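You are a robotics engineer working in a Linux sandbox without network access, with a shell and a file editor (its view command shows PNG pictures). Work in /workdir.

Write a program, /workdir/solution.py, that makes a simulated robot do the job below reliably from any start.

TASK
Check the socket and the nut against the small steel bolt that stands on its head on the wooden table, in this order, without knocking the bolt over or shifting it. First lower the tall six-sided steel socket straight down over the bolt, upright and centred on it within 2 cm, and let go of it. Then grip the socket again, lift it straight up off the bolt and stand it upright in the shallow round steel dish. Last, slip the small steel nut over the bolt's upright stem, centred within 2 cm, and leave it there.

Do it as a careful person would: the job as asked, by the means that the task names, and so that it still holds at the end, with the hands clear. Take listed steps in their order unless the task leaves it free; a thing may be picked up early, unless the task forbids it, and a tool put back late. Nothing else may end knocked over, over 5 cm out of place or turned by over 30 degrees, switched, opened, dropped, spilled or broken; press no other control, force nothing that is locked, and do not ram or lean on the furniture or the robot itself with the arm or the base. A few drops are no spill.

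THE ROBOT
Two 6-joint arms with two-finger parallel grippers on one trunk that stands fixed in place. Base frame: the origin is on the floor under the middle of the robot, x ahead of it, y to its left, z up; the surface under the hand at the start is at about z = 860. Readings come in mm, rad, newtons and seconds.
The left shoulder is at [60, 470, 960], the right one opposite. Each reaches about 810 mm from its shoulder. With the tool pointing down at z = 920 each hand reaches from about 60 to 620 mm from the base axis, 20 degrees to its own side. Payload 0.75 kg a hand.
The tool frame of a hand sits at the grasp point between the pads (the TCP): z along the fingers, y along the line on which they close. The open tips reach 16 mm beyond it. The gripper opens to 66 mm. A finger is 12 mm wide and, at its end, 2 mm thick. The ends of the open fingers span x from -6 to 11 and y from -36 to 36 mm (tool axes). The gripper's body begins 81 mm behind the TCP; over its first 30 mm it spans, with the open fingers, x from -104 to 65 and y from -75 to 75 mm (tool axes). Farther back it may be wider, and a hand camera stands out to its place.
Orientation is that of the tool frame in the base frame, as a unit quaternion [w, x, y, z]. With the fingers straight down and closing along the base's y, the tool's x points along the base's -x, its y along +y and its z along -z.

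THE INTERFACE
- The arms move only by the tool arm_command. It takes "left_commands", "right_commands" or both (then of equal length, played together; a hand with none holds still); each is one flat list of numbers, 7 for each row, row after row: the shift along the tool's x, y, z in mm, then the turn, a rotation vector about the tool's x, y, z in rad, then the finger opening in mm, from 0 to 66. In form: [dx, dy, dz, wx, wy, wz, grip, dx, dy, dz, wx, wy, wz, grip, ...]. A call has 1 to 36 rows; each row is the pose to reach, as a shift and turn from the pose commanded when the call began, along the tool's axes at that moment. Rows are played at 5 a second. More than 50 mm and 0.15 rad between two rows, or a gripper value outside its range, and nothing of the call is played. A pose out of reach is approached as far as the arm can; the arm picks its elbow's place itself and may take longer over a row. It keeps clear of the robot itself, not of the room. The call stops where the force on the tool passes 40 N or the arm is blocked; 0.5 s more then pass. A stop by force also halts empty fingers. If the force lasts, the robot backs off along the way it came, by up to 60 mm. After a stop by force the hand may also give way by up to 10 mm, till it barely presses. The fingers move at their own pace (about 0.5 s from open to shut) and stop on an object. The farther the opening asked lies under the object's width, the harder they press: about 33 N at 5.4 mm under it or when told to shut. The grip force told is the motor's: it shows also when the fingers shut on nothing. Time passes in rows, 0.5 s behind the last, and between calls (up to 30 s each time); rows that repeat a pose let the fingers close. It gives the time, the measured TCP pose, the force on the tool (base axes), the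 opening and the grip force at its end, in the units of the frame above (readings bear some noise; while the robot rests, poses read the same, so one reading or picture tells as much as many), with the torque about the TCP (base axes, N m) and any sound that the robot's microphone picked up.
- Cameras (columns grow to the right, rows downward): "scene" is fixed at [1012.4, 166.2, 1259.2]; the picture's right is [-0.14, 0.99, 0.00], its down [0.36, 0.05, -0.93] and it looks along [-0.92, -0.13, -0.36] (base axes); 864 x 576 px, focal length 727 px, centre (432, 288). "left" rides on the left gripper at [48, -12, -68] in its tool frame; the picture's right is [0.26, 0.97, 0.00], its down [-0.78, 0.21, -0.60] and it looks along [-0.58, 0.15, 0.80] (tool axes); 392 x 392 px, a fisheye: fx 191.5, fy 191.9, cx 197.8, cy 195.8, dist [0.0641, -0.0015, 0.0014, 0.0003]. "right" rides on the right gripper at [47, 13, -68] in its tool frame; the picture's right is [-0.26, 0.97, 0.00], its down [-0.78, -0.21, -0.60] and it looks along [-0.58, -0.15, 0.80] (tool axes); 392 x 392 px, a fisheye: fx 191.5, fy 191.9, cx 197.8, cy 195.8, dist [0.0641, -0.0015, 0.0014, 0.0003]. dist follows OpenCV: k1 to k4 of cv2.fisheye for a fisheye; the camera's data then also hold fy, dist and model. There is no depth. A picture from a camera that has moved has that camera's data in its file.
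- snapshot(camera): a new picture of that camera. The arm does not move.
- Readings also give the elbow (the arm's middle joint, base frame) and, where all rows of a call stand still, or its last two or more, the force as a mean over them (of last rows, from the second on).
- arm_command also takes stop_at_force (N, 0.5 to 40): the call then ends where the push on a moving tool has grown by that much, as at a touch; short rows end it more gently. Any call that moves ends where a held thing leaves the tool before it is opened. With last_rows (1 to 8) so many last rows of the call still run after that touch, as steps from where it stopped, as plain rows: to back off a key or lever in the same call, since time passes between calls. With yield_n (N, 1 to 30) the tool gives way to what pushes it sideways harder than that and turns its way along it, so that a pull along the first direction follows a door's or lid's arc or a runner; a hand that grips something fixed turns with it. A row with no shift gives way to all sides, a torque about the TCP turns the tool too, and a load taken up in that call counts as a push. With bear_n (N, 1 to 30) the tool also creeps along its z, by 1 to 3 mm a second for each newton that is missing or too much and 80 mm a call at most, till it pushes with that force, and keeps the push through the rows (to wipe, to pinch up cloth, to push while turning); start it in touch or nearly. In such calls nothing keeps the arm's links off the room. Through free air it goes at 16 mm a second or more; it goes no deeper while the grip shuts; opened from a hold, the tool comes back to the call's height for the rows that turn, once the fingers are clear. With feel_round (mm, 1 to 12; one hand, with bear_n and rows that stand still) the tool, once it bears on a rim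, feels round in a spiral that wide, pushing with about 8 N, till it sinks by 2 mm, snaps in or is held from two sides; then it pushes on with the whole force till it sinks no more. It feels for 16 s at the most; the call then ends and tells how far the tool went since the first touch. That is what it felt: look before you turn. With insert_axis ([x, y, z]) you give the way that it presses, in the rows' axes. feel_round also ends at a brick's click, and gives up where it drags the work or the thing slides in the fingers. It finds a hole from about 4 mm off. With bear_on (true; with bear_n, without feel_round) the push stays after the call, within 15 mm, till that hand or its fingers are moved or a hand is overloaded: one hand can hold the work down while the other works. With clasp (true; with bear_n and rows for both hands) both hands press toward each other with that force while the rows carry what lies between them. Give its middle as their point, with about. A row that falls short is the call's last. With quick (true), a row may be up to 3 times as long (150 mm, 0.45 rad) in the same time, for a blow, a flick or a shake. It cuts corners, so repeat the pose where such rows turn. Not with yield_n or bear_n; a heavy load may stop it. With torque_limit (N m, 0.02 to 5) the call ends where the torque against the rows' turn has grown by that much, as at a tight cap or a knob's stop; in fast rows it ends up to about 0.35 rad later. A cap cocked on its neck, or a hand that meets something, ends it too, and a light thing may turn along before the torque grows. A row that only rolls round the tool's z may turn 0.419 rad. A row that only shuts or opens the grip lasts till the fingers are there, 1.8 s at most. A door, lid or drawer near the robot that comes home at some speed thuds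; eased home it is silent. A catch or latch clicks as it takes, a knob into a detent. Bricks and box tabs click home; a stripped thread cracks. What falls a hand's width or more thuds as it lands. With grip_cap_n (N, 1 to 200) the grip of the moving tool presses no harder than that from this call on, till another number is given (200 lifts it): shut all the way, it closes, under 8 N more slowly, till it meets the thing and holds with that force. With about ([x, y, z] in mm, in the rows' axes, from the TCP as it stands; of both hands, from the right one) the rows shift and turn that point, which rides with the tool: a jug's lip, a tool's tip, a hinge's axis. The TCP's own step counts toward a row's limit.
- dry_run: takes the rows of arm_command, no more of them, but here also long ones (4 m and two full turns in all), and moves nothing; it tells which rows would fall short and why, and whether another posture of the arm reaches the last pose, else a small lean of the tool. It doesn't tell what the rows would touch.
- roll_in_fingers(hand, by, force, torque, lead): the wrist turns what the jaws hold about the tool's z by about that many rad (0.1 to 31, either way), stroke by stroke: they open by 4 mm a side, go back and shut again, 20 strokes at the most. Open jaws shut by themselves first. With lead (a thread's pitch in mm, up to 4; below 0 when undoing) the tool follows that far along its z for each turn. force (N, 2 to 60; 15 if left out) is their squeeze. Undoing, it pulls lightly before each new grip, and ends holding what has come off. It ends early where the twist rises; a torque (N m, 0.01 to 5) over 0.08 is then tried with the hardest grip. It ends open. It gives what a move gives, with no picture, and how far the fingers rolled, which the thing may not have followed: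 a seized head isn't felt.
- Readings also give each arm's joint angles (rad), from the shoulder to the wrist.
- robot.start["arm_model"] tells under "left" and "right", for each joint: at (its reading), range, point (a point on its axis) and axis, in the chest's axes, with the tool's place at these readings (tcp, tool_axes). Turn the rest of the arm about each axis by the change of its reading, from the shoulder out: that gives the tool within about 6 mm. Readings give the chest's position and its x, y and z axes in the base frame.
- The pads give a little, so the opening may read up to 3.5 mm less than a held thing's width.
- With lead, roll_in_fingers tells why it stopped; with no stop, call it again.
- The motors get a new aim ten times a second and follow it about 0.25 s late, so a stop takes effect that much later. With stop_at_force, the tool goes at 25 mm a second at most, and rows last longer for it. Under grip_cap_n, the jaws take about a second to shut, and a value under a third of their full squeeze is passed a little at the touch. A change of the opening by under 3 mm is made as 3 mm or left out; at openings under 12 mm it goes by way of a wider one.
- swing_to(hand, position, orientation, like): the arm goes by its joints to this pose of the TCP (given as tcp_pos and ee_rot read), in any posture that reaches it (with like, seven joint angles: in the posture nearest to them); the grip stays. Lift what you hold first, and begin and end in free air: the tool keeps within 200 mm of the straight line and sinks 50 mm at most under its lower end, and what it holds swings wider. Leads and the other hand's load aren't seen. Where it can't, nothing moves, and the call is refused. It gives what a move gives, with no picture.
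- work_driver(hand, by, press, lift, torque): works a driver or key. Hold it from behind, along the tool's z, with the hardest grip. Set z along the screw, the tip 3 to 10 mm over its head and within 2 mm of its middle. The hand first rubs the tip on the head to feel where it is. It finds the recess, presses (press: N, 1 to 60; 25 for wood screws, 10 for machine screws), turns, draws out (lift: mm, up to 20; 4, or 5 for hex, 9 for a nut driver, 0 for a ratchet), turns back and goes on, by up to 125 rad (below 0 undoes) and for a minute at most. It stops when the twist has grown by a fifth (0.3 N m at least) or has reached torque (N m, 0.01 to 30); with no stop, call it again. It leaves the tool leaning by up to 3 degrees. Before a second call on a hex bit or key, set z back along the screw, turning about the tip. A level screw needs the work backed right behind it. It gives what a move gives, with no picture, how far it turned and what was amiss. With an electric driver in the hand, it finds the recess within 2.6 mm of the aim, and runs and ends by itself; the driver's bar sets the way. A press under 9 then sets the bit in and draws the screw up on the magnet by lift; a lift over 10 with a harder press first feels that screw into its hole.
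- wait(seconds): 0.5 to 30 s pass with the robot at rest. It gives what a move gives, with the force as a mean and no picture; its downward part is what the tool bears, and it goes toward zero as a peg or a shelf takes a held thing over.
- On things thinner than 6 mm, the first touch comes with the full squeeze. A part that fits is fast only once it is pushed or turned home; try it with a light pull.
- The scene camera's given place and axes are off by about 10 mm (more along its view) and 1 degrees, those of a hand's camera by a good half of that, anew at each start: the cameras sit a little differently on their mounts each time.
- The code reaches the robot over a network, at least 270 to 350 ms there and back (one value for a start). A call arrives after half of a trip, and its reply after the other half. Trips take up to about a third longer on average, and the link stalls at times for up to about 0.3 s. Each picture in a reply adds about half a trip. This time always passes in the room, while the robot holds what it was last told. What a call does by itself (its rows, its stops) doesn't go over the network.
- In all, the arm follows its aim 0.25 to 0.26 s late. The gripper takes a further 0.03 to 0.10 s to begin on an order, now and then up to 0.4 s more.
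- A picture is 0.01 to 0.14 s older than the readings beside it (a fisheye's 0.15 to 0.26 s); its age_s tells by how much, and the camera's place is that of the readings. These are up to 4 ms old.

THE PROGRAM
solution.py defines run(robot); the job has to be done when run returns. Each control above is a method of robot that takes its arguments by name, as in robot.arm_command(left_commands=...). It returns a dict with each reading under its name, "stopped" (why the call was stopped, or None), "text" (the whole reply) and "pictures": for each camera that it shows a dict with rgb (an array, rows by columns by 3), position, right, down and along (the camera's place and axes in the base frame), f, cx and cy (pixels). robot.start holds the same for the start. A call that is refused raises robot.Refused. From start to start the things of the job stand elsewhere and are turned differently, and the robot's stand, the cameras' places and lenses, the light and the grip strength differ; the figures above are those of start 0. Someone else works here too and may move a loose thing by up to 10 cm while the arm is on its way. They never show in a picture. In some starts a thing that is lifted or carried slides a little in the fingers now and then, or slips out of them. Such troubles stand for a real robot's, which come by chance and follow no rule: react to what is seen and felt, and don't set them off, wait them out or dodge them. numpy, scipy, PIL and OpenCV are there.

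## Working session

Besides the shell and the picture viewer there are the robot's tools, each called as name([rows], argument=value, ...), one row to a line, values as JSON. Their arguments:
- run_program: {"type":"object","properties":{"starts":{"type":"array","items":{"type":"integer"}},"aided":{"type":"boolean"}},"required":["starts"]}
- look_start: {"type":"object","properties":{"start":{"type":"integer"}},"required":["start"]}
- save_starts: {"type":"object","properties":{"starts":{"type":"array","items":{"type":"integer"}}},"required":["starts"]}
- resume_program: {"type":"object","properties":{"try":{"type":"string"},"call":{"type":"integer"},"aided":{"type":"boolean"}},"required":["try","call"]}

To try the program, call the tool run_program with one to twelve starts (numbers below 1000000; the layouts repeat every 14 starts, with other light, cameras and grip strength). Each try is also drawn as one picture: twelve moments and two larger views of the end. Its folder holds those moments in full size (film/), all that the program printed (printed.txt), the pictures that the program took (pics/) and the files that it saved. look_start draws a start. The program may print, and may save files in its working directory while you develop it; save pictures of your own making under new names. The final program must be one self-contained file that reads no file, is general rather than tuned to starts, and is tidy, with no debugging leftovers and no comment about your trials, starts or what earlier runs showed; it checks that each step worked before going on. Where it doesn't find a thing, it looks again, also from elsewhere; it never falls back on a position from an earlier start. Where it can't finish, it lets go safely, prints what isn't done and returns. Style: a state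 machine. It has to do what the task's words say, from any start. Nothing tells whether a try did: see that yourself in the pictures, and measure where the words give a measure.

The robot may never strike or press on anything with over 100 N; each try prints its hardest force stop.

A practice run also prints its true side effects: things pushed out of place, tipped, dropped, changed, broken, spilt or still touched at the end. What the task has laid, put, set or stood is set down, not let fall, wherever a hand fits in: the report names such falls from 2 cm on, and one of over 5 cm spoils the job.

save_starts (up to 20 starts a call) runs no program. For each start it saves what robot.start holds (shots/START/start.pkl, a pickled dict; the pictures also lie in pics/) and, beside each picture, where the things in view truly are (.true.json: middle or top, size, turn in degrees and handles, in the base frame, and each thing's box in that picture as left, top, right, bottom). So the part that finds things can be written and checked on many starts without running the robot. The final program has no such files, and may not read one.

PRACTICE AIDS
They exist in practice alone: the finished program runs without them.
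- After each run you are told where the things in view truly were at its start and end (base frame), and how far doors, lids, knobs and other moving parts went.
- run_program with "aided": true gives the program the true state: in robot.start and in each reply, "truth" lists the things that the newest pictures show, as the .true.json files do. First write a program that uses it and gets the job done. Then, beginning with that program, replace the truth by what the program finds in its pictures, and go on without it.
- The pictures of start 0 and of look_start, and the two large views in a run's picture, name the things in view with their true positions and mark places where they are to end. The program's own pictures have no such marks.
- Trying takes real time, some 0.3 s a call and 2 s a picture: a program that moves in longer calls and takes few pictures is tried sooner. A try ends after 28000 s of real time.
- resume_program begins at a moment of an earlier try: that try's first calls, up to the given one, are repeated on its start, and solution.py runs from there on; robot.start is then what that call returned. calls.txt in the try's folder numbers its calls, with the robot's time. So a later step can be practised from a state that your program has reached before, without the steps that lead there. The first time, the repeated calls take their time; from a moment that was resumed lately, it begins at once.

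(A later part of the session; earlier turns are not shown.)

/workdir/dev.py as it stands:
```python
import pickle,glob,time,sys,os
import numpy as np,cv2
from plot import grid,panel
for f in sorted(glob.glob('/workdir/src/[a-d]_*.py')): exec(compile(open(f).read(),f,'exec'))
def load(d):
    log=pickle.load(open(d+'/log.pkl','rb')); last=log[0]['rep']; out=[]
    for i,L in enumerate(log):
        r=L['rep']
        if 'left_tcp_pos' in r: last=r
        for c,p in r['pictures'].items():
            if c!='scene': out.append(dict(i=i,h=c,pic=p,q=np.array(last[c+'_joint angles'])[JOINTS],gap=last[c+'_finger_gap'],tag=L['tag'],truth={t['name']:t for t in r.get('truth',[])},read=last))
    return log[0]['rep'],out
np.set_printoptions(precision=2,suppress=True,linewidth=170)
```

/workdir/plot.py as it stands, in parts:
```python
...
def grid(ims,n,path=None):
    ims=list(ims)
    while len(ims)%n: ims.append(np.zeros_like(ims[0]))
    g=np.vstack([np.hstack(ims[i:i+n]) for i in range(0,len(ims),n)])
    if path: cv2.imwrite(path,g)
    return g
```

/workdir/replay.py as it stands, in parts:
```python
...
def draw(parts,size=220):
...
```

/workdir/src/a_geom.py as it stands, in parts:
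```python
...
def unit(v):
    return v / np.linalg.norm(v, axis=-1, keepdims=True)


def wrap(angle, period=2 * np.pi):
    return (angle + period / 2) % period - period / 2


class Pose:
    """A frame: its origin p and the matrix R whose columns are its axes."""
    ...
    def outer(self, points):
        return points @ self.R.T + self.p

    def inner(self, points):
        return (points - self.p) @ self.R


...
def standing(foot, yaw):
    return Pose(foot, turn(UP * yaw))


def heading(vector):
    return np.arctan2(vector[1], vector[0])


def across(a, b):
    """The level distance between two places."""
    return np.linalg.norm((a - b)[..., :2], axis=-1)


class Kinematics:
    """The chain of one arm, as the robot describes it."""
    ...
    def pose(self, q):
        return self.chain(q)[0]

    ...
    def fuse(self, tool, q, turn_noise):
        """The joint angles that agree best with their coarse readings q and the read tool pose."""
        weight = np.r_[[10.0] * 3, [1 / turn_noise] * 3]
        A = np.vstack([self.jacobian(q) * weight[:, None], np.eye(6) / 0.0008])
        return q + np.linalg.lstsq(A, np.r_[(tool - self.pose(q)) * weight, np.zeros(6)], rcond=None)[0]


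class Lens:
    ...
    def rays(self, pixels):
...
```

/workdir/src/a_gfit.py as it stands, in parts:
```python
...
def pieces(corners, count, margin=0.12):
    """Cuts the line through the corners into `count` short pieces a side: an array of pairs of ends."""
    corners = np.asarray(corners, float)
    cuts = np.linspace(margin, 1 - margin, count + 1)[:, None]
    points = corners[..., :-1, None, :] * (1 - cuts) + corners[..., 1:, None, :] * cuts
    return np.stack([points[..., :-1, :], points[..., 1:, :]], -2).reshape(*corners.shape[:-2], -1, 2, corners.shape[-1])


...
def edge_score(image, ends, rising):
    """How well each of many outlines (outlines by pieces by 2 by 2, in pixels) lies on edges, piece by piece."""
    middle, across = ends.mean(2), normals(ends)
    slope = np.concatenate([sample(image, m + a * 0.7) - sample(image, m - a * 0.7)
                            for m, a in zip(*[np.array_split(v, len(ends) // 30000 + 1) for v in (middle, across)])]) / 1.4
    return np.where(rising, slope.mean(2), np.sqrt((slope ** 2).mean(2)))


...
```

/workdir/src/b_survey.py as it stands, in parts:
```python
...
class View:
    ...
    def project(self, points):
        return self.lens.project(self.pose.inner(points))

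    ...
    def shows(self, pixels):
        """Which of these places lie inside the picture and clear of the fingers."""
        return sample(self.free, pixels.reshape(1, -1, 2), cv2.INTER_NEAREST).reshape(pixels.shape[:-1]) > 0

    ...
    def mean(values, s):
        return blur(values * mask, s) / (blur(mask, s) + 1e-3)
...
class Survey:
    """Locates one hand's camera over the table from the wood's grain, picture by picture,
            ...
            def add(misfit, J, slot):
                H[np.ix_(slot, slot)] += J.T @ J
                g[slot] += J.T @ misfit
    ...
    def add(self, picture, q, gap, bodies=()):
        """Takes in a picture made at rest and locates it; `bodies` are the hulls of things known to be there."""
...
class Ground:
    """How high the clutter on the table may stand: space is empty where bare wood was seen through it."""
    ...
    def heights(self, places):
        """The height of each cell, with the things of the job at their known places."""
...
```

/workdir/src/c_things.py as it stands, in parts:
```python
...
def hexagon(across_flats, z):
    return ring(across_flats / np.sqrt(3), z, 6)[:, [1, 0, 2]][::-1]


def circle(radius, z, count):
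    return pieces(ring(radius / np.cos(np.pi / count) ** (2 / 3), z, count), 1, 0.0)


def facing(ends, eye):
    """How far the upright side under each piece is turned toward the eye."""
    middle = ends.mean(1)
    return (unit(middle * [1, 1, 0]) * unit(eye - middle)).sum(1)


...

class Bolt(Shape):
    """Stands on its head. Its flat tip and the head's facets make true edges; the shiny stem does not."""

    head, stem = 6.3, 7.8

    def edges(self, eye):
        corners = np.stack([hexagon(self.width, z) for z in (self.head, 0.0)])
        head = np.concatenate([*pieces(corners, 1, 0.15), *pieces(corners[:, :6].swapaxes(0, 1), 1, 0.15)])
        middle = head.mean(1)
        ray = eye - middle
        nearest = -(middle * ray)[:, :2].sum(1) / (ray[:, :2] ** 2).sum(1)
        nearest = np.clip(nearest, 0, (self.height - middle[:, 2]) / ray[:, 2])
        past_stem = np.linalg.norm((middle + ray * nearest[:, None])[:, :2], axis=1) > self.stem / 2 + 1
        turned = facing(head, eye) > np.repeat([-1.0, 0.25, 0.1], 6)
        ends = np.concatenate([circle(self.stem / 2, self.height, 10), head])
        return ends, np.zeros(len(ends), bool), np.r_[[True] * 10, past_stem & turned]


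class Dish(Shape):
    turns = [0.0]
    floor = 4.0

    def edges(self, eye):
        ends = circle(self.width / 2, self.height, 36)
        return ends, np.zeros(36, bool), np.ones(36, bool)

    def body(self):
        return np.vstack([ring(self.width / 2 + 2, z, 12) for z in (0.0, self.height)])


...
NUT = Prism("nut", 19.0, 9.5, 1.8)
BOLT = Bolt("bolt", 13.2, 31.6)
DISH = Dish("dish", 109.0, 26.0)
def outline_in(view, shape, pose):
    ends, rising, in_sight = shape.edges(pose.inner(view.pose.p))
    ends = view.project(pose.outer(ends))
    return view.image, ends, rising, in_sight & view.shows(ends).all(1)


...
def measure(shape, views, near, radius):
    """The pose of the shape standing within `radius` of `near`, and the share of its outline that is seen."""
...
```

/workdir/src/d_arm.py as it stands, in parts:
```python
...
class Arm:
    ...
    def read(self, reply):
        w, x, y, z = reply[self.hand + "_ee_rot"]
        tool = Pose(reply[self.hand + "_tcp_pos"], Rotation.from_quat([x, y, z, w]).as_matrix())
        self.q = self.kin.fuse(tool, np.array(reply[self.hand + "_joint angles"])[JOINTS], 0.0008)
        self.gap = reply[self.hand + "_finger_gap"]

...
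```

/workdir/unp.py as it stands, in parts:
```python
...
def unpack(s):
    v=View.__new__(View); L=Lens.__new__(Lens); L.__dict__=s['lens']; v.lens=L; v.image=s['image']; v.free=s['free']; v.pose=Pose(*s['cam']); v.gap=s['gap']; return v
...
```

```bash
cd /workdir && cat > t_dip.py <<'EOF'
import sys,re,glob,numpy as np
for f in sorted(glob.glob(f'runs/{sys.argv[1]}_start*/notes.txt')):
    print(f); seq=[]; D=[]
    for l in open(f):
        if l.startswith('dip'):
            v=[float(x) for x in re.findall(r'-?\d+\.\d*',l)]; seq.append(v[3:6]); D.append(np.r_[v[3]-v[0],v[4]-v[1],v[5]])
        if l.startswith('X'):
            print(l.split()[2][0],l.split()[3],l[l.index('['):l.index(']')+1],' '.join('(%.1f %.1f %.1f)'%tuple(p) for p in seq)); seq=[]
    D=np.array(D); print('shift mean',D.mean(0).round(2),'sd',D.std(0).round(2))
EOF
python t_dip.py 022
```

```text
runs/022_start1/notes.txt
F 32 [345.66  82.92] (0.2 0.4 0.0) (0.3 -0.3 0.2) (-0.2 0.1 0.1) (-0.1 -0.2 0.1) (-0.1 0.2 0.0) (-0.1 -0.4 0.2)
F 23 [345.65  82.66] (0.5 0.2 -0.1) (0.4 -0.1 0.1) (-0.2 0.0 -0.1) (-0.0 0.1 -0.1) (-0.1 0.5 -0.1) (0.0 0.3 -0.2)
F 30 [345.71  82.34] (0.7 0.2 -0.2) (-0.3 0.4 -0.4) (-0.1 0.3 -0.2) (-0.4 -0.3 -0.4) (-0.2 0.9 -0.3) (-0.3 -0.2 -0.3)
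F 28 [345.7   82.22] (0.1 -0.2 -0.4) (0.1 -0.2 -0.3) (-0.1 0.3 -0.4) (0.3 0.1 -0.6) (0.1 0.1 -0.4) (-0.0 0.4 -0.5)
F 23 [345.71  82.12] (0.1 -0.0 -0.5) (-0.1 0.1 -0.5) (-0.2 -0.1 -0.4) (0.1 0.0 -0.4) (0.2 -0.3 -0.4) (-0.0 -0.1 -0.6)
F 24 [345.82  81.84] (0.4 -0.2 -0.2) (0.0 -0.4 0.0) (-0.2 -0.1 -0.0) (-0.6 -0.0 -0.2) (0.2 0.2 -0.1) (-0.2 -0.3 0.0)
F 23 [345.93  81.53] (-0.1 -0.1 0.2) (-0.1 -0.3 -0.1) (-0.1 0.1 0.1) (0.1 0.0 -0.1) (0.8 0.8 -0.1) (0.3 0.5 -0.2)
shift mean [-0.02  0.06 -0.19] sd [0.26 0.27 0.23]
runs/022_start10/notes.txt
T 32 [305.01  -5.62] (0.1 -0.1 0.2) (-0.4 0.1 0.0) (0.1 0.0 0.2) (-0.1 0.7 0.0) (0.5 0.6 0.2) (-0.2 0.6 -1.7)
T 2 [304.91  -5.47] (-0.8 0.1 -3.2)
T 4 [304.68  -5.25] (-0.6 0.6 -1.7)
T 17 [304.78  -5.16] (-0.2 -0.5 -0.1) (0.8 0.3 -0.0) (-0.2 0.6 -0.0) (-0.6 0.4 -3.0)
T 8 [304.79  -5.17] (0.1 0.2 -0.2) (0.0 0.4 -1.6)
F 32 [304.78  -5.28] (0.1 0.2 -0.4) (-0.4 0.1 -0.4) (-0.2 0.5 -0.5) (-0.8 -0.1 -0.5) (-0.5 -0.1 -0.6) (0.1 0.4 -0.5)
T 7 [304.96  -5.51] (-0.4 0.2 -2.2)
shift mean [-0.14  0.2  -0.77] sd [0.36 0.25 1.02]
runs/022_start9/notes.txt
F 26 [385.32 199.9 ] (0.3 0.0 -0.5) (0.3 0.1 -0.6) (0.1 -0.6 -0.6) (0.0 0.1 -0.7) (0.2 0.3 -0.7) (0.2 0.2 -0.7)
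T 22 [385.74 199.68] (0.4 0.2 -0.5) (0.5 0.3 -0.6) (0.4 0.3 -0.6) (0.2 0.3 -0.6) (-0.2 0.2 -3.1)
T 2 [385.76 199.44] (-0.9 0.1 -3.4)
T 20 [385.62 199.96] (0.7 0.0 -0.1) (0.6 -0.2 -0.2) (0.2 0.2 -2.6)
T 9 [385.84 200.  ] (0.1 -0.3 -0.4) (0.6 -0.2 -2.8)
T 3 [386.04 200.04] (-0.5 0.5 -3.1)
T 26 [385.8  200.21] (0.7 -0.5 -0.3) (0.6 -0.1 -0.5) (-0.3 -0.7 -0.2) (-0.2 -1.1 -3.3)
shift mean [ 0.1  -0.03 -1.18] sd [0.42 0.31 1.16]
```

```bash
cd /workdir; cat replay.py; cat t_held.py; cat unp.py
```

```text
"""replay(run_dir, hook): runs the run's own copy of the program (or solution.py) against the logged replies"""
import pickle,os,sys,numpy as np,cv2
from plot import grid
class End(BaseException): pass
class Replay:
    class Refused(Exception): pass
    def __init__(s,d): s.log=pickle.load(open(d+'/log.pkl','rb')); s.start=s.log[0]['rep']; s.k=0
    def __getattr__(s,name):
        def call(**kw):
            s.k+=1
            if s.k>=len(s.log) or s.log[s.k]['name']!=name: raise End
            return s.log[s.k]['rep']
        return call
def program(path):
    G={'__name__':'x'}; cwd=os.getcwd(); src=open(path).read(); os.chdir('/tmp'); exec(compile(src,path,'exec'),G); os.chdir(cwd); return G
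def replay(d,G):
    r=Replay(d); job=G['Job'](G['Recorder'](r)); G['R']=r
    try: job.run()
    except End: pass
    return job
def draw(parts,size=220):
    out=[]; H=size/2
    for im,e,_,ok in parts:
        c=e.mean((0,1)); r=max(20,abs(e-c).max()*1.4); k=H/r; A=np.array([[k,0,H-k*c[0]],[0,k,H-k*c[1]]])
        o=cv2.warpAffine(im[...,::-1].copy(),A,(size,size),flags=cv2.INTER_CUBIC); o=np.clip(255*(np.maximum(o,0)/np.percentile(o,99))**0.7,0,255).astype(np.uint8)
        for p,g in zip(e,ok):
            if g: cv2.line(o,*[tuple(np.round((A@np.r_[q,1])*16).astype(int)) for q in p],(0,255,0),1,cv2.LINE_AA,4)
        out.append(o)
    return out
np.set_printoptions(precision=2,suppress=True,linewidth=170)
from replay import *
d=sys.argv[1]; G=program(d+'/solution.py'); T=[]; B=[]; S=[]
def truth():
    return G['JOB'].robot.known
A=G['Arm']; send=A.send
def hook(self,*a,**k):
    send(self,*a,**k)
    if self.load is G['NUT'] and 'nut' in {t['name'] for t in G['R'].log[G['R'].k]['rep']['truth']}:
        P=self.tool()*self.held; T.append((G['R'].k,P.outer(np.array([0,0,5.])),truth()['nut']['centre'],np.arctan2(P.R[1,0],P.R[0,0])))
A.send=hook
def pack(v): return dict(image=v.image,free=v.free,cam=(v.pose.p,v.pose.R),gap=v.gap,lens=v.lens.__dict__|{'pixels':0,'all_rays':0})
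me=G['measure']
def hook2(shape,views,near,radius):
    r=me(shape,views,near,radius); B.append((G['R'].k,shape.name,r[0].p.copy(),truth()[G['NAMES'][shape]]['centre'],r[1],[pack(v) for v in views],r[0].R)); return r
G['measure']=hook2
mh=G['measure_held']
def hook3(shape,view,tool,held,*a):
    h,met=mh(shape,view,tool,held,*a); S.append(dict(view=pack(view),tool=(tool.p,tool.R),before=(held.p,held.R),held=(h.p,h.R),k=G['R'].k,met=met,name=shape.name)); return h,met
G['measure_held']=hook3
G['note']=lambda *a:0
os.chdir('/tmp'); r=Replay('/workdir/'+d); G['R']=r; G['JOB']=G['Job'](G['Recorder'](r))
try: G['JOB'].run()
except End: pass
pickle.dump((T,B,S),open('/tmp/held_%s.pkl'%d[5:],'wb'))
from dev import *
from replay import draw
def unpack(s):
    v=View.__new__(View); L=Lens.__new__(Lens); L.__dict__=s['lens']; v.lens=L; v.image=s['image']; v.free=s['free']; v.pose=Pose(*s['cam']); v.gap=s['gap']; return v
if __name__=='__main__':
  ims=[]
  for d in ('018_start1','016_start4','016_start7','016_start8'):
    T,B,S=pickle.load(open('/tmp/held_%s.pkl'%d,'rb'))
    b=[b for b in B if b[1]=='bolt' and len(b[5])==3][0]
    ims+=draw([outline_in(unpack(v),BOLT,Pose(b[2],b[6])) for v in b[5]],290)
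    for s in (S[0],S[4]):
        v=unpack(s['view']); P=Pose(*s['tool'])*Pose(*s['held']); ends,_,ok=NUT.edges(P.inner(v.pose.p))
        ims+=draw([(v.image,v.project(P.outer(ends)),0,ok)],290)
  grid(ims,5,'pics/a.png')
```

```bash
cd /workdir && sed -i 's/np.array(\[0,0,5.\])/np.array([0,0,4.75])/' t_held.py && for s in 1 9 10; do (python t_held.py runs/022_start$s > /tmp/o$s.txt 2>&1 &) ; done; sleep 100; wait; ls -la /tmp/held_022*; cat /tmp/o1.txt
cat > t_bias.py <<'EOF'
import sys
from unp import *
def fit(app,tru):
    out=[]
    for i in range(app.shape[1]):
        ds=np.arange(-20,20,0.02); r=app[None,:,i]+ds[:,None]-tru[None,:,i]
        c=(np.maximum(abs(r)-0.45,0)**2).sum(1); ok=ds[c<=c.min()+0.005]; out.append((ok.mean().round(2),(np.ptp(ok)/2).round(2),np.sqrt(c.min()/len(app)).round(2)))
    return out
for d in sys.argv[1:]:
    T,B,S=pickle.load(open('/tmp/held_%s.pkl'%d,'rb'))
    B=[b for b in B if b[1]=='bolt' and len(b[5])==3]
    T=[t for t in T if t[0]>B[1][0] and across(t[1],B[1][2])<4]
    print(d,'az',round(T[-1][3],2),'\n nut true-app',np.array(fit(np.array([t[1] for t in T]),np.array([t[2] for t in T]))).tolist())
    print(' bolt true-app',np.array(fit(np.array([b[2][:2] for b in B]),np.array([b[3][:2] for b in B]))).tolist())
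EOF
python t_bias.py 022_start1 022_start9 022_start10
```

```text
-rw-r--r-- 1 agent agent 69980486 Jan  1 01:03 /tmp/held_022_start1.pkl
-rw-r--r-- 1 agent agent 69971690 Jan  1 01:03 /tmp/held_022_start10.pkl
-rw-r--r-- 1 agent agent 69972601 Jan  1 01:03 /tmp/held_022_start9.pkl
Not done: slip the nut over the bolt
022_start1 az -1.19 
 nut true-app [[-2.65, 0.01, 0.04], [3.95, 0.01, 0.07], [0.42, 0.0, 0.11]]
 bolt true-app [[-2.79, 0.35, 0.0], [4.06, 0.08, 0.0]]
022_start9 az -0.95 
 nut true-app [[-1.4, 0.0, 0.11], [-2.12, 0.0, 0.17], [0.55, 0.01, 0.05]]
 bolt true-app [[-1.33, 0.03, 0.01], [-1.83, 0.11, 0.0]]
022_start10 az -1.1 
 nut true-app [[9.88, 0.0, 0.09], [2.35, 0.01, 0.03], [0.16, 0.0, 0.1]]
 bolt true-app [[10.13, 0.31, 0.0], [2.43, 0.23, 0.0]]
```

```bash
cd /workdir && cat > t_yaw.py <<'EOF'
import pickle,sys,glob
for d in sys.argv[1:]:
    log=pickle.load(open(f'runs/{d}/log.pkl','rb')); k={}; last=None; out=[]
    for i,e in enumerate(log):
        for t in e['rep'].get('truth',[]): k[t['name']]=t
        if 'nut' in k and 'bolt' in k:
            n,b=k['nut'],k['bolt']
            if abs(n['centre'][0]-b['centre'][0])<3 and abs(n['centre'][1]-b['centre'][1])<3 and n['centre'][2]<898:
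                s=(n['yaw'] if 'yaw' in n else n['turn'],b['yaw'] if 'yaw' in b else b['turn'],n['centre'][2]<895)
                if s!=last: out.append((i,)+s+(n['centre'][2],n['tilt'])); last=s
    print(d,out[:8])
print(k['nut'],k['bolt'])
EOF
python t_yaw.py 014_start1 022_start1 022_start9 022_start10 016_start1 016_start7 018_start1 2>&1 | cut -c1-400
```

```text
014_start1 [(145, -110.0, -100.0, False, 896.0, 1), (166, -112.0, -100.0, False, 896.0, 1), (191, -141.0, -100.0, False, 896.0, 1), (212, -100.0, -100.0, True, 892.0, 1)]
022_start1 [(51, -128.0, -98.0, False, 896.0, 1), (64, -127.0, -98.0, False, 896.0, 0), (91, -128.0, -98.0, False, 896.0, 0), (147, -127.0, -98.0, False, 896.0, 0), (169, -128.0, -98.0, False, 896.0, 0)]
022_start9 [(52, 125.0, 126.0, False, 896.0, 0), (88, 126.0, 126.0, False, 896.0, 0), (108, 125.0, 126.0, True, 894.0, 1), (120, 126.0, 126.0, True, 893.0, 1), (137, 126.0, 126.0, False, 896.0, 1), (142, 125.0, 126.0, False, 896.0, 1), (150, 124.0, 126.0, True, 894.0, 2), (163, 126.0, 125.0, False, 896.0, 0)]
022_start10 [(56, 118.0, 175.0, False, 896.0, 0), (83, 118.0, 175.0, True, 894.0, 1), (95, 117.0, 175.0, True, 893.0, 1), (109, 117.0, 175.0, False, 895.0, 1), (122, 117.0, 176.0, False, 896.0, 0), (136, 117.0, 176.0, True, 894.0, 1), (149, 117.0, 176.0, False, 896.0, 0)]
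016_start1 [(54, -140.0, -98.0, False, 896.0, 0), (63, -139.0, -98.0, False, 896.0, 1), (69, -140.0, -98.0, False, 896.0, 1), (75, -139.0, -98.0, False, 896.0, 1), (83, -140.0, -98.0, False, 896.0, 2), (89, -139.0, -98.0, False, 896.0, 2), (115, -83.0, -98.0, False, 896.0, 1), (144, -84.0, -98.0, False, 896.0, 1)]
016_start7 [(56, -9.0, -44.0, False, 896.0, 1), (135, -8.0, -44.0, False, 896.0, 0), (186, -9.0, -44.0, False, 896.0, 0), (234, -8.0, -44.0, False, 896.0, 1)]
018_start1 [(55, -98.0, -98.0, False, 896.0, 12), (59, -98.0, -97.0, True, 894.0, 12), (72, -126.0, -97.0, False, 896.0, 11), (74, -127.0, -97.0, False, 897.0, 12), (76, -126.0, -97.0, False, 897.0, 13), (139, -127.0, -97.0, False, 896.0, 15), (215, -126.0, -97.0, False, 896.0, 1), (216, -124.0, -97.0, False, 896.0, 1)]
{'name': 'nut', 'centre': [349.0, 79.0, 896.0], 'size': [22.0, 19.0, 10.0], 'yaw': -124.0, 'tilt': 1, 'foot_top_z': [891.0, 901.0]} {'name': 'bolt', 'centre': [348.0, 81.0, 876.0], 'size': [18.0, 16.0, 32.0], 'yaw': -97.0, 'tilt': 0, 'foot_top_z': [860.0, 892.0]}
```

```bash
cd /workdir; ls /tmp/held_*; cat > t_yaw2.py <<'EOF'
import sys,glob
from unp import *
ims=[]
for f in sorted(glob.glob('/tmp/held_*.pkl')):
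    T,B,S=pickle.load(open(f,'rb')); d=f[10:-4]
    log=pickle.load(open(f'runs/{d}/log.pkl','rb'))
    def tr(k,name):
        for e in log[k::-1]:
            for t in e['rep'].get('truth',[]):
                if t['name']==name: return t['yaw']
    for name in ('bolt','nut'):
        bs=[b for b in B if b[1]==name and len(b[5])==3 and b[4]>0.5][:8]
        print(d,name,np.round([wrap(np.degrees(heading(b[6][:,0]))-tr(b[0],name),60) for b in bs],1))
    print('   held',np.round([wrap(np.degrees(t[3])-tr(t[0],'nut'),60) for t in T[5::len(T)//6]],1))
    b=[b for b in B if b[1]=='bolt' and len(b[5])==3][0]
    if len(ims)<12: ims+=draw([outline_in(unpack(v),BOLT,Pose(b[2],b[6])) for v in b[5]],240)
grid(ims,6,'pics/a.png')
EOF
python t_yaw2.py
```

```text
/tmp/held_014_start1.pkl
/tmp/held_015_start1.pkl
/tmp/held_015_start4.pkl
/tmp/held_016_start1.pkl
/tmp/held_016_start4.pkl
/tmp/held_016_start7.pkl
/tmp/held_016_start8.pkl
/tmp/held_018_start1.pkl
/tmp/held_022_start1.pkl
/tmp/held_022_start10.pkl
/tmp/held_022_start9.pklTraceback (most recent call last):
  File "/workdir/t_yaw2.py", line 5, in <module>
    T,B,S=pickle.load(open(f,'rb')); d=f[10:-4]
    ^^^^^
ValueError: not enough values to unpack (expected 3, got 2)
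```

```bash
cd /workdir && rm /tmp/held_014* /tmp/held_015* && python t_yaw2.py
```

```text
016_start1 bolt [-4.  -4.  -4.  -4.  -4.  -4.  -4.1 -4. ]
016_start1 nut [0.1]
   held [-1.9 -1.7 -2.4 -1.9 -3.4 -3.1]
016_start4 bolt [-10.6 -10.9 -10.6 -10.8 -10.7 -10.8 -10.5 -10.7]
016_start4 nut [1.7]
   held [1.4 1.9 1.7 1.1 1.3 0.6]
016_start7 bolt [2.5 2.5 2.5 2.4 2.4 2.5 2.5 2.5]
016_start7 nut [0.3]
   held [ 0.  -0.1  0.7  0.5 -0.6 -0.3]
016_start8 bolt [21.5 19.5 19.6 19.7 19.7 19.7 19.6 19.5]
016_start8 nut [-0.6]
   held [-1.6 -2.  -1.4 -1.9 -1.  -0.8]
018_start1 bolt [ 0.3  0.3  2.6  2.5 -2.6 -2.7 -3.6  1.2]
018_start1 nut [-1.2]
   held [-2.4 -1.9 -1.9 -2.2 -1.1 -1.4]
022_start1 bolt [-3.  -2.9  0.5  0.5 -0.5 -0.5 -2.3 -1.2]
022_start1 nut [0.3]
   held [ 0.1  0.1  0.2 -0.1  0.2 -0.2]
022_start10 bolt [-3.  -2.9 -1.8 -1.8 -1.9 -2.1 -2.5 -2.5]
022_start10 nut [-1.]
   held [0.3 0.1 0.  0.2 0.2 0.3]
022_start9 bolt [13.8 12.7  0.7  0.7 -8.6 -8.4 13.1 -0.2]
022_start9 nut [-0.8]
   held [ 0.7  0.5  0.6 -0.   0.   0.1]
```

View /workdir/pics/a.png

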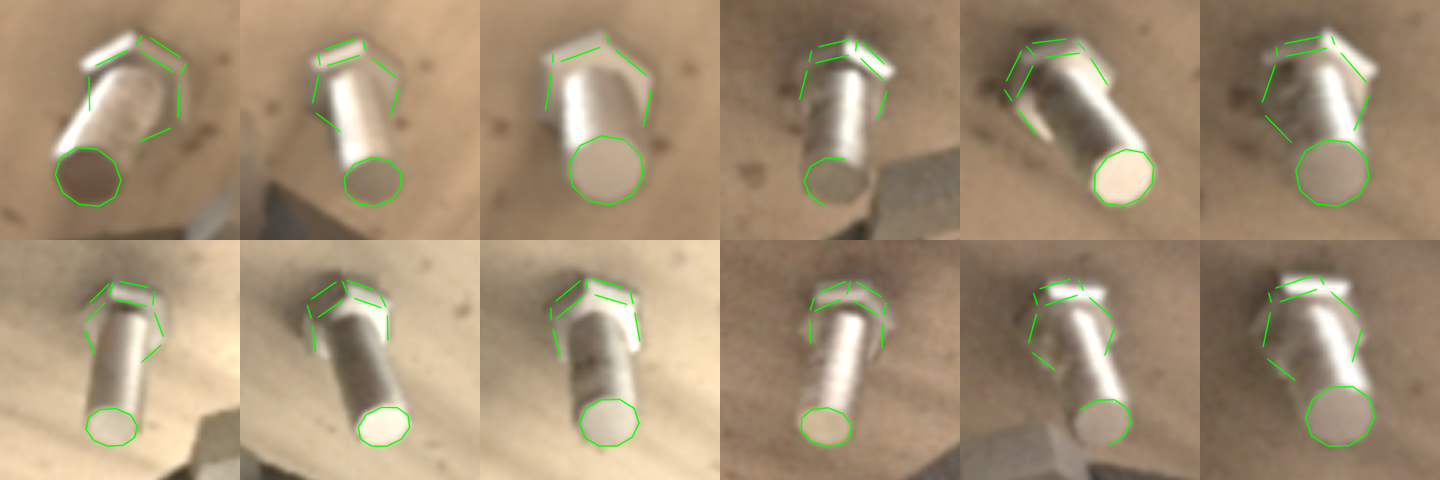

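```bash
cd /workdir && cat > boltset.py <<'EOF'
import sys,glob
from unp import *
def make():
    sets=[]
    for f in sorted(glob.glob('/tmp/held_*.pkl')):
        T,B,S=pickle.load(open(f,'rb')); d=f[10:-4]
        log=pickle.load(open(f'runs/{d}/log.pkl','rb'))
        def tr(k,name):
            for e in log[k::-1]:
                for t in e['rep'].get('truth',[]):
                    if t['name']==name: return t['yaw']
        seen=set()
        for b in B:
            key=tuple(np.round(b[5][0]['cam'][0],2))
            if b[1]=='bolt' and len(b[5])==3 and b[4]>0.5 and key not in seen and len(seen)<3:
                seen.add(key); sets.append((d,b[2],np.radians(tr(b[0],'bolt')),b[5]))
    pickle.dump(sets,open('/tmp/bolts.pkl','wb'))
if __name__=='__main__':
    make(); sets=pickle.load(open('/tmp/bolts.pkl','rb')); print(len(sets)); ims=[]; names=set()
    for d,p,yaw,vs in sets:
        if d in names or d in('018_start1','022_start1'): continue
        names.add(d); P=standing(p,yaw); v=unpack(vs[2 if len(names)%2 else 1])
        e=v.project(P.outer(np.concatenate([pieces(hexagon(16,0.),1,0.),pieces(hexagon(16,6.3),1,0.)])))
        ims.append((draw([(v.image,e,0,np.zeros(12,bool))],240)[0],draw([(v.image,e,0,np.ones(12,bool))],240)[0]))
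    grid([i[0] for i in ims]+[i[1] for i in ims],len(ims),'pics/a.png')
EOF
python boltset.py
```

```text
24
```

View /workdir/pics/a.png

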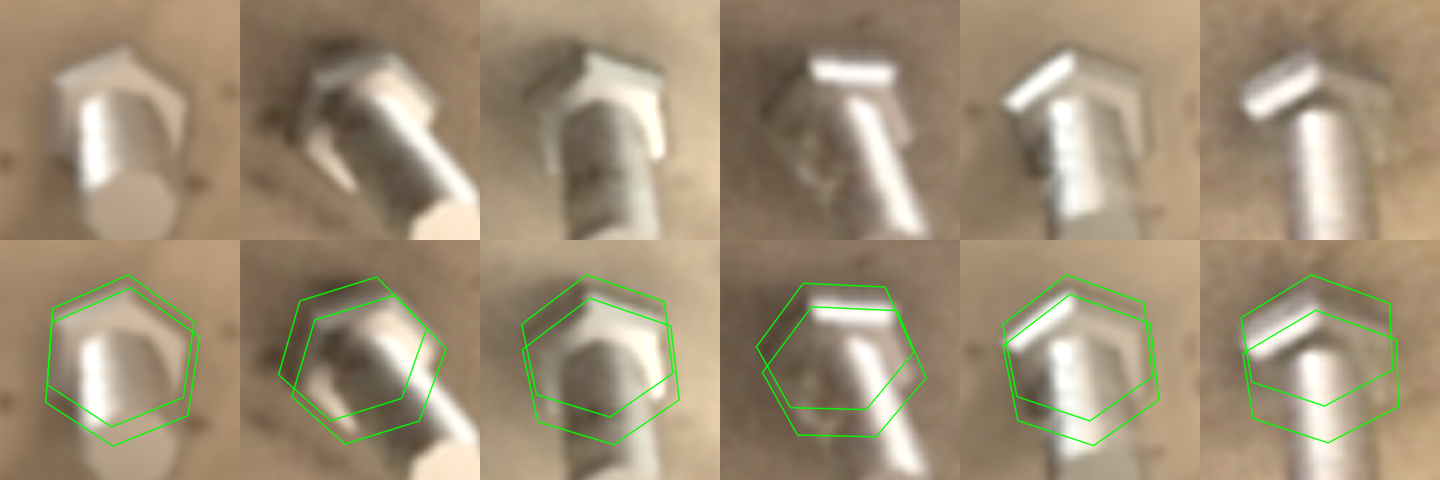

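```bash
cd /workdir && cat > t_head.py <<'EOF'
from unp import *
sets=pickle.load(open('/tmp/bolts.pkl','rb'))
AF=np.arange(11,18.1,0.25); Z=np.arange(-2,10.1,0.25); M=np.zeros((2,len(Z),len(AF)))
for d,p,yaw,vs in sets:
    P=standing(p,yaw)
    for v in map(unpack,vs):
        eye=P.inner(v.pose.p); f=facing(pieces(hexagon(14,3.),1,0.15),eye)
        E=np.array([pieces(hexagon(a,z),1,0.15) for z in Z for a in AF]); E=v.project(P.outer(E))
        s=np.sqrt(edge_score(v.image,E,False)); g=f/np.hypot(*unit(eye)[:2])
        M[0]+=s[:,g>0.3].sum(1).reshape(len(Z),-1); M[1]+=s[:,abs(g+0.1)<0.4].sum(1).reshape(len(Z),-1)
ims=[cv2.applyColorMap(cv2.resize(((m-m.min())/np.ptp(m)*255).astype(np.uint8),None,fx=8,fy=8,interpolation=0),cv2.COLORMAP_TURBO) for m in M]
grid(ims,2,'pics/a.png')
for m in M:
    for i in range(0,len(Z),4): print(Z[i],AF[m[i].argmax()],m[i].max().round(),end=' | ')
    print()
EOF
python t_head.py
```

```text
-2.0 11.0 566.0 | -1.0 11.0 577.0 | 0.0 11.75 581.0 | 1.0 12.5 576.0 | 2.0 13.75 589.0 | 3.0 14.5 608.0 | 4.0 15.25 622.0 | 5.0 16.0 636.0 | 6.0 16.75 635.0 | 7.0 17.5 621.0 | 8.0 14.25 607.0 | 9.0 11.0 590.0 | 10.0 11.25 554.0 | 
-2.0 14.75 324.0 | -1.0 14.75 332.0 | 0.0 14.75 329.0 | 1.0 14.5 314.0 | 2.0 13.5 304.0 | 3.0 13.25 311.0 | 4.0 13.5 326.0 | 5.0 13.25 338.0 | 6.0 13.0 349.0 | 7.0 13.0 347.0 | 8.0 13.0 341.0 | 9.0 12.75 335.0 | 10.0 13.0 321.0 | 
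```

View /workdir/pics/a.png

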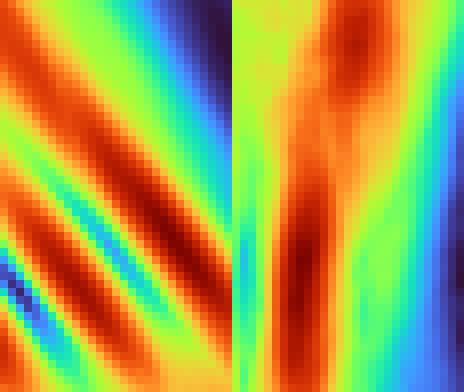

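```bash
cd /workdir && cat > t_head2.py <<'EOF'
from unp import *
sets=pickle.load(open('/tmp/bolts.pkl','rb'))
sets=[(d,p,yaw,[unpack(v) for v in vs]) for d,p,yaw,vs in sets]
def model(rings,n,spokes,fmin):
    def edges(eye):
        c=np.stack([hexagon(a,z) for a,z in rings]); parts=list(pieces(c,n,0.08)); k=np.repeat(np.arange(len(rings)),6*n)
        if spokes: parts+=list(pieces(c[:2,:6].swapaxes(0,1),1,0.1)); k=np.r_[k,[1]*6]
        head=np.concatenate(parts); middle=head.mean(1); ray=eye-middle
        nearest=np.clip(-(middle*ray)[:,:2].sum(1)/(ray[:,:2]**2).sum(1),0,(31.6-middle[:,2])/ray[:,2])
        past=np.linalg.norm((middle+ray*nearest[:,None])[:,:2],axis=1)>5.0
        return head,past&(facing(head,eye)>np.array(fmin)[k])
    return edges
Y=np.radians(np.arange(0,60,1.))
def yaw_of(edges,p,views,power=0.5,aniso=0):
    sc=np.zeros(len(Y))
    for v in views:
        E,ok=zip(*[(lambda P,e:(P.outer(e[0]),e[1]))(P,edges(P.inner(v.pose.p))) for P in [standing(p,y) for y in Y]])
        E=v.project(np.array(E)); ok=np.array(ok)&v.shows(E).all(2)
        s=np.clip(edge_score(v.image,E,False),0,25)**power
        if aniso:
            m=E.mean(2,keepdims=True); R=(E-m)[...,::-1]*[1,-1]+m
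            s=s-aniso*np.clip(edge_score(v.image,R,False),0,25)**power
        sc+=(s*ok).sum(1)/ok.sum(1)
    sc=np.convolve(np.r_[sc[-6:],sc,sc[:6]],np.hanning(13),'valid')
    return Y[sc.argmax()]
if __name__=='__main__':
  for rings,fmin in (([(13.1,6.6),(16,5.2)],[-1,-0.3]),([(13.1,6.6),(16,5.2)],[-1,0.1]),([(13.1,6.6),(15.3,4.3)],[-1,-0.3]),([(13.1,6.6),(16,5.2),(16,0.5)],[-1,-0.3,0.2]),([(13.1,6.6),(14.5,3)],[-1,-0.3])):
    for spokes,an in ((0,0),(1,0),(0,1),(1,1),(1,0.5)):
        e=np.array([wrap(np.degrees(yaw_of(model(rings,3,spokes,fmin),p,vs,0.5,an)-yaw),60) for d,p,yaw,vs in sets])
        print(rings,fmin,spokes,an,'mean %.1f rms %.1f max %.0f'%(e.mean(),np.sqrt((e**2).mean()),abs(e).max()))
EOF
python t_head2.py
```

```text
[(13.1, 6.6), (16, 5.2)] [-1, -0.3] 0 0 mean 0.6 rms 3.4 max 7
[(13.1, 6.6), (16, 5.2)] [-1, -0.3] 1 0 mean -0.2 rms 1.8 max 4
[(13.1, 6.6), (16, 5.2)] [-1, -0.3] 0 1 mean -0.4 rms 1.7 max 4
[(13.1, 6.6), (16, 5.2)] [-1, -0.3] 1 1 mean -0.5 rms 1.4 max 3
[(13.1, 6.6), (16, 5.2)] [-1, -0.3] 1 0.5 mean -0.5 rms 1.4 max 3
[(13.1, 6.6), (16, 5.2)] [-1, 0.1] 0 0 mean -0.6 rms 1.8 max 4
[(13.1, 6.6), (16, 5.2)] [-1, 0.1] 1 0 mean -0.4 rms 1.4 max 3
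[(13.1, 6.6), (16, 5.2)] [-1, 0.1] 0 1 mean -0.5 rms 1.6 max 4
[(13.1, 6.6), (16, 5.2)] [-1, 0.1] 1 1 mean -0.6 rms 1.2 max 3
[(13.1, 6.6), (16, 5.2)] [-1, 0.1] 1 0.5 mean -0.5 rms 1.4 max 3
[(13.1, 6.6), (15.3, 4.3)] [-1, -0.3] 0 0 mean 0.4 rms 2.7 max 5
[(13.1, 6.6), (15.3, 4.3)] [-1, -0.3] 1 0 mean -0.1 rms 1.5 max 3
[(13.1, 6.6), (15.3, 4.3)] [-1, -0.3] 0 1 mean -0.2 rms 1.3 max 3
[(13.1, 6.6), (15.3, 4.3)] [-1, -0.3] 1 1 mean -0.6 rms 1.2 max 3
[(13.1, 6.6), (15.3, 4.3)] [-1, -0.3] 1 0.5 mean -0.5 rms 1.4 max 3
[(13.1, 6.6), (16, 5.2), (16, 0.5)] [-1, -0.3, 0.2] 0 0 mean 1.0 rms 3.3 max 6
[(13.1, 6.6), (16, 5.2), (16, 0.5)] [-1, -0.3, 0.2] 1 0 mean -0.0 rms 1.7 max 4
[(13.1, 6.6), (16, 5.2), (16, 0.5)] [-1, -0.3, 0.2] 0 1 mean -0.2 rms 1.5 max 4
[(13.1, 6.6), (16, 5.2), (16, 0.5)] [-1, -0.3, 0.2] 1 1 mean -0.5 rms 1.4 max 3
[(13.1, 6.6), (16, 5.2), (16, 0.5)] [-1, -0.3, 0.2] 1 0.5 mean -0.3 rms 1.6 max 3
[(13.1, 6.6), (14.5, 3)] [-1, -0.3] 0 0 mean -0.5 rms 1.8 max 4
[(13.1, 6.6), (14.5, 3)] [-1, -0.3] 1 0 mean -0.5 rms 1.5 max 3
[(13.1, 6.6), (14.5, 3)] [-1, -0.3] 0 1 mean -0.5 rms 1.3 max 3
[(13.1, 6.6), (14.5, 3)] [-1, -0.3] 1 1 mean -0.6 rms 1.3 max 3
[(13.1, 6.6), (14.5, 3)] [-1, -0.3] 1 0.5 mean -0.5 rms 1.3 max 3
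```

```bash
cd /workdir && python - <<'EOF'
s=open('src/c_things.py').read()
a=s.index('class Bolt(Shape):'); b=s.index('class Dish(Shape):')
s=s[:a]+'''class Bolt(Shape):
    """Stands on its head. Its flat tip and the head's bevel make true edges; the shiny sides do not."""

    head, tip = 6.5, 7.8

    def edges(self, eye):
        corners = np.stack([hexagon(self.width - 2.9, self.head), hexagon(self.width, self.head - 1.3)])
        head = np.concatenate([*pieces(corners, 2, 0.08), *pieces(corners[:, :6].swapaxes(0, 1), 1, 0.1)])
        middle = head.mean(1)
        ray = eye - middle
        nearest = -(middle * ray)[:, :2].sum(1) / (ray[:, :2] ** 2).sum(1)
        nearest = np.clip(nearest, 0, (self.height - middle[:, 2]) / ray[:, 2])
        past_stem = np.linalg.norm((middle + ray * nearest[:, None])[:, :2], axis=1) > self.tip / 2 + 1
        turned = facing(head, eye) > np.repeat([-1.0, 0.1], [12, 18])
        ends = np.concatenate([circle(self.tip / 2, self.height, 10), head])
        return ends, np.zeros(len(ends), bool), np.r_[[True] * 10, past_stem & turned]


'''+s[b:]
s=s.replace('Bolt("bolt", 13.2, 31.6)','Bolt("bolt", 16.0, 31.6)')
open('src/c_things.py','w').write(s)
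EOF
cat dev.py | head -20; cat > t_head3.py <<'EOF'
from unp import *
sets=pickle.load(open('/tmp/bolts.pkl','rb'))
sets=[(d,p,yaw,[unpack(v) for v in vs]) for d,p,yaw,vs in sets]
class Tip(Bolt):
    def edges(s,eye): return [a[:10] for a in BOLT.edges(eye)]
for n in (3,2):
  E=[]
  for d,p,yaw,vs in sets:
    P,met=measure(BOLT,vs[:n],p,3); Q,_=measure(Tip('t',16,31.6),vs[:n],P.p,0)
    F=standing(Q.p,heading(Q.p-(vs[0].pose.p+vs[1].pose.p)/2))
    E.append([wrap(np.degrees(heading(P.R[:,0])-yaw),60),met,*F.inner(P.p)[:2]])
  E=np.array(E); print(E[:,0].round(0)); print(E.mean(0),E.std(0),abs(E).max(0))
EOF
python t_head3.py
```

```text
import pickle,glob,time,sys,os
import numpy as np,cv2
from plot import grid,panel
for f in sorted(glob.glob('/workdir/src/[a-d]_*.py')): exec(compile(open(f).read(),f,'exec'))
def load(d):
    log=pickle.load(open(d+'/log.pkl','rb')); last=log[0]['rep']; out=[]
    for i,L in enumerate(log):
        r=L['rep']
        if 'left_tcp_pos' in r: last=r
        for c,p in r['pictures'].items():
            if c!='scene': out.append(dict(i=i,h=c,pic=p,q=np.array(last[c+'_joint angles'])[JOINTS],gap=last[c+'_finger_gap'],tag=L['tag'],truth={t['name']:t for t in r.get('truth',[])},read=last))
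    return log[0]['rep'],out
np.set_printoptions(precision=2,suppress=True,linewidth=170)
[-0. -0. -0.  1.  1.  1. -0.  0. -0.  0. -2. -2. -0. -0. -0. -0. -0. -1. -1. -1. -0. -1. -1.  0.]
[-0.22  0.86  0.09  0.  ] [0.86 0.03 0.05 0.04] [2.11 0.92 0.18 0.07]
[-0. -0. -0.  1.  1.  2. -1. -1. -1.  0. -2. -2. -0. -0. -0. -0. -0. -1. -1. -1. -1. -1. -1.  0.]
[-0.34  0.84  0.06 -0.02] [0.85 0.03 0.06 0.06] [1.85 0.92 0.17 0.14]
```

```bash
cd /workdir; for r in 013 014 015 016; do python t_slip.py $r; done 2>&1 | cut -c1-220 | head -30
cat > surveys.py <<'EOF'
"""caches the survey views of a run: python surveys.py runs/NNN_startS ..."""
from unp import *
def pack(v): return dict(image=v.image.round().astype(np.uint8),free=v.free,wood=v.wood,cam=(v.pose.p,v.pose.R),gap=v.gap,lens=v.lens.__dict__|{'pixels':0,'all_rays':0},located=v.located)
def unpack2(s):
    v=unpack(s); v.image=s['image'].astype(np.float32); v.wood=s['wood']; v.located=s['located']; v.grey=np.log(v.image.mean(2)+8)
    L=v.lens; L.pixels=np.dstack(np.meshgrid(np.arange(392),np.arange(392))).astype(float); L.all_rays=L.rays(L.pixels).astype(np.float32); return v
def get(f):
    D=pickle.load(open(f,'rb')); return {h:[unpack2(s) for s in D[h]] for h in ('left','right')},D['truth']
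if __name__=='__main__':
  os.makedirs('cache',exist_ok=True)
  for d in sys.argv[1:]:
    start,pics=load(d); D={'truth':{t['name']:t for t in start.get('truth',[])}}
    for h in ('left','right'):
        kin=Kinematics(start,h); S=Survey(kin,start['pictures'][h]); vs=[]
        for p in [p for p in pics if p['h']==h and p['tag']=='survey'][:5]:
            r=p['read']; w,x,y,z=r[h+'_ee_rot']; q=kin.fuse(Pose(r[h+'_tcp_pos'],Rotation.from_quat([x,y,z,w]).as_matrix()),p['q'],0.0008)
            vs.append(S.add(p['pic'],q,p['gap'])); D['truth'].update(p['truth'])
        D[h]=[pack(v) for v in vs]
    pickle.dump(D,open('cache/%s.pkl'%d.split('start')[1],'wb'))
EOF
(python surveys.py runs/015_start2 runs/015_start3 runs/015_start5 runs/016_start4 runs/016_start7 &  python surveys.py runs/016_start8 runs/022_start1 runs/022_start9 runs/022_start10; wait); ls cache
```

```text
013_start0 45 s1 deep rel world [  1.9   2.5 -24.6] from [302. 216. 905.] to [304. 218. 892.] tilt 0 gap 0.0 rows 6
014_start1 47 bring deep rel world [ 2.1 -0.4  0.9] from [ 290.  158. 1008.] to [ 372.  107. 1008.] tilt 0 gap 27.0 rows 13
014_start1 87 bring deep rel world [0.4 2.1 0.5] from [346.  85. 931.] to [500. 105. 932.] tilt 1 gap 27.0 rows 19
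014_start1 131 bring nut rel world [-2.6  1.4 -0.6] from [300.  -5. 914.] to [366.  96. 916.] tilt 2 gap 17.7 rows 16
014_start1 177 bring nut rel world [ 2.6 -1.5  0.3] from [346.  84. 905.] to [372.  85. 909.] tilt 1 gap 17.7 rows 11
014_start1 202 bring nut rel world [-3.9  0.4 -1.2] from [349.  81. 908.] to [365. 100. 910.] tilt 1 gap 17.7 rows 14
014_start2 47 bring deep rel world [ 2.6 -2.1 -0.2] from [239.  59. 977.] to [402.  32. 980.] tilt 1 gap 27.0 rows 20
014_start3 48 bring deep rel world [-1.5 -0.4 -2. ] from [291.  87. 932.] to [291.  87. 978.] tilt 1 gap 27.1 rows 8
014_start3 49 bring deep rel world [-11.2  -1.2  -0. ] from [291.  87. 978.] to [440.  20. 974.] tilt 1 gap 27.1 rows 29
014_start3 53 bring deep rel world [-1.6 -0.4 -1.6] from [441.  20. 939.] to [384. -20. 937.] tilt 0 gap 27.1 rows 11
014_start3 93 take deep rel world [ 0.6 -1.2 -9.4] from [406.  -2. 892.] to [407.  -4. 892.] tilt 1 gap 26.7 rows 3
014_start3 96 bring deep rel world [-7.4  6.7 -3.4] from [405.  -5. 921.] to [619.  92. 916.] tilt 17 gap 26.7 rows 27
014_start3 98 bring deep rel world [-0.6 -1.5 -2.2] from [619.  92. 916.] to [580.  35. 919.] tilt 16 gap 26.7 rows 10
015_start1 43 bring deep rel world [ 2.3 -0.9  0.6] from [290. 158. 940.] to [371. 108. 941.] tilt 0 gap 26.7 rows 13
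015_start1 78 bring deep rel world [ 1.4  1.9 -0.7] from [344.  87. 940.] to [500. 106. 939.] tilt 0 gap 26.7 rows 19
015_start1 114 bring nut rel world [-2.5  1.8 -0.6] from [303.  -6. 905.] to [365.  98. 908.] tilt 1 gap 17.7 rows 16
015_start2 43 bring deep rel world [ 2.2 -1.9  0.2] from [239.  62. 937.] to [401.  32. 940.] tilt 0 gap 27.0 rows 20
015_start2 134 bring nut rel world [-1.1 -1.5 -4.9] from [ 338. -210.  903.] to [330.  25. 891.] tilt 1 gap 18.0 rows 27
015_start3 45 bring deep rel world [-8.5 -2.   1.2] from [289.  89. 939.] to [439.  21. 942.] tilt 0 gap 26.7 rows 29
015_start3 81 bring deep rel world [0.6 1.8 3.2] from [409.  -4. 940.] to [629.  88. 940.] tilt 1 gap 26.7 rows 27
015_start3 121 bring nut rel world [-1.7  6.2  1.1] from [ 293. -115.  901.] to [379.  18. 903.] tilt 3 gap 17.8 rows 28
015_start3 123 bring nut rel world [-0.1 -0.1 -3.2] from [379.  18. 903.] to [418.  -8. 901.] tilt 6 gap 17.8 rows 8
015_start4 76 take deep rel world [  0.2  -0.1 -14.8] from [421. -66. 900.] to [422. -64. 921.] tilt 5 gap 27.0 rows 11
015_start5 44 bring deep rel world [ 69.4  -2.9 -66. ] from [338. 193. 939.] to [483.  95. 874.] tilt 90 gap 0.0 rows 24
016_start1 104 set_down nut rel world [-5.2 -0.2 -0.8] from [343.  86. 906.] to [358. 107. 906.] tilt 1 gap 17.7 rows 18
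016_start1 161 set_down nut rel world [-6.1  0.8 -1.6] from [345.  84. 907.] to [334. 108. 903.] tilt 1 gap 17.7 rows 19
016_start4 271 set_down nut rel world [-0.7  0.5 -2.9] from [418. -62. 907.] to [402. -44. 902.] tilt 4 gap 17.9 rows 6
016_start7 43 bring nut rel world [-0.8 -0.1 -3.1] from [319. -87. 865.] to [318. -87. 899.] tilt 3 gap 17.8 rows 8
016_start8 59 bring nut rel world [ 5.3  4.2 -2.5] from [ 283. -189.  903.] to [457. -32. 902.] tilt 1 gap 17.8 rows 27
1.pkl
10.pkl
2.pkl
3.pkl
4.pkl
5.pkl
7.pkl
8.pkl
9.pkl
```

```bash
cd /workdir && cat > t_ground.py <<'EOF'
from surveys import *
ims=[]
for n in sys.argv[1:]:
    V,T=get(f'cache/{n}.pkl'); row=[]
    for h in ('left','right'):
        g=Ground()
        for v in V[h]: g.add(v)
        H=g.heights({}); im=cv2.applyColorMap(cv2.resize(np.clip(H*255/200,0,255).astype(np.uint8),None,fx=4,fy=4,interpolation=0),cv2.COLORMAP_TURBO)
        for t in T.values():
            c=np.array(t['centre']); s=t['size']; a=np.radians(t['yaw']); P=standing(c,a).outer(np.array([[1,1,0],[1,-1,0],[-1,-1,0],[-1,1,0]])*np.array(s)/2)
            cv2.polylines(im,[np.column_stack([(P[:,1]+505)*0.4,(P[:,0]-95)*0.4]).astype(np.int32)],True,(255,255,255),1)
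        ims.append(im)
grid(ims,4,'pics/a.png')
EOF
python t_ground.py 2 3 5 10
```

```text
Traceback (most recent call last):
  File "/workdir/t_ground.py", line 10, in <module>
    c=np.array(t['centre']); s=t['size']; a=np.radians(t['yaw']); P=standing(c,a).outer(np.array([[1,1,0],[1,-1,0],[-1,-1,0],[-1,1,0]])*np.array(s)/2)
                               ~^^^^^^^^
KeyError: 'size'
```

View /workdir/pics/a.png

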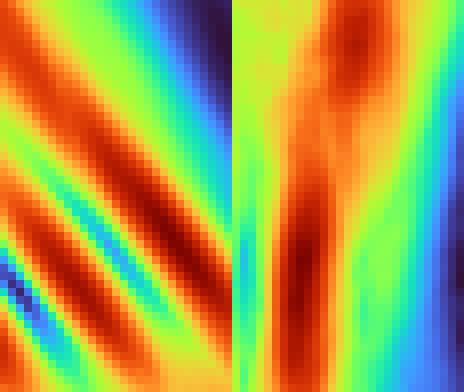

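```bash
cd /workdir && sed -i "s/for t in T.values():/for t in [t for t in T.values() if 'size' in t and 'yaw' in t]:/" t_ground.py && python t_ground.py 2 3 5 10
```

```text
(no output)
```

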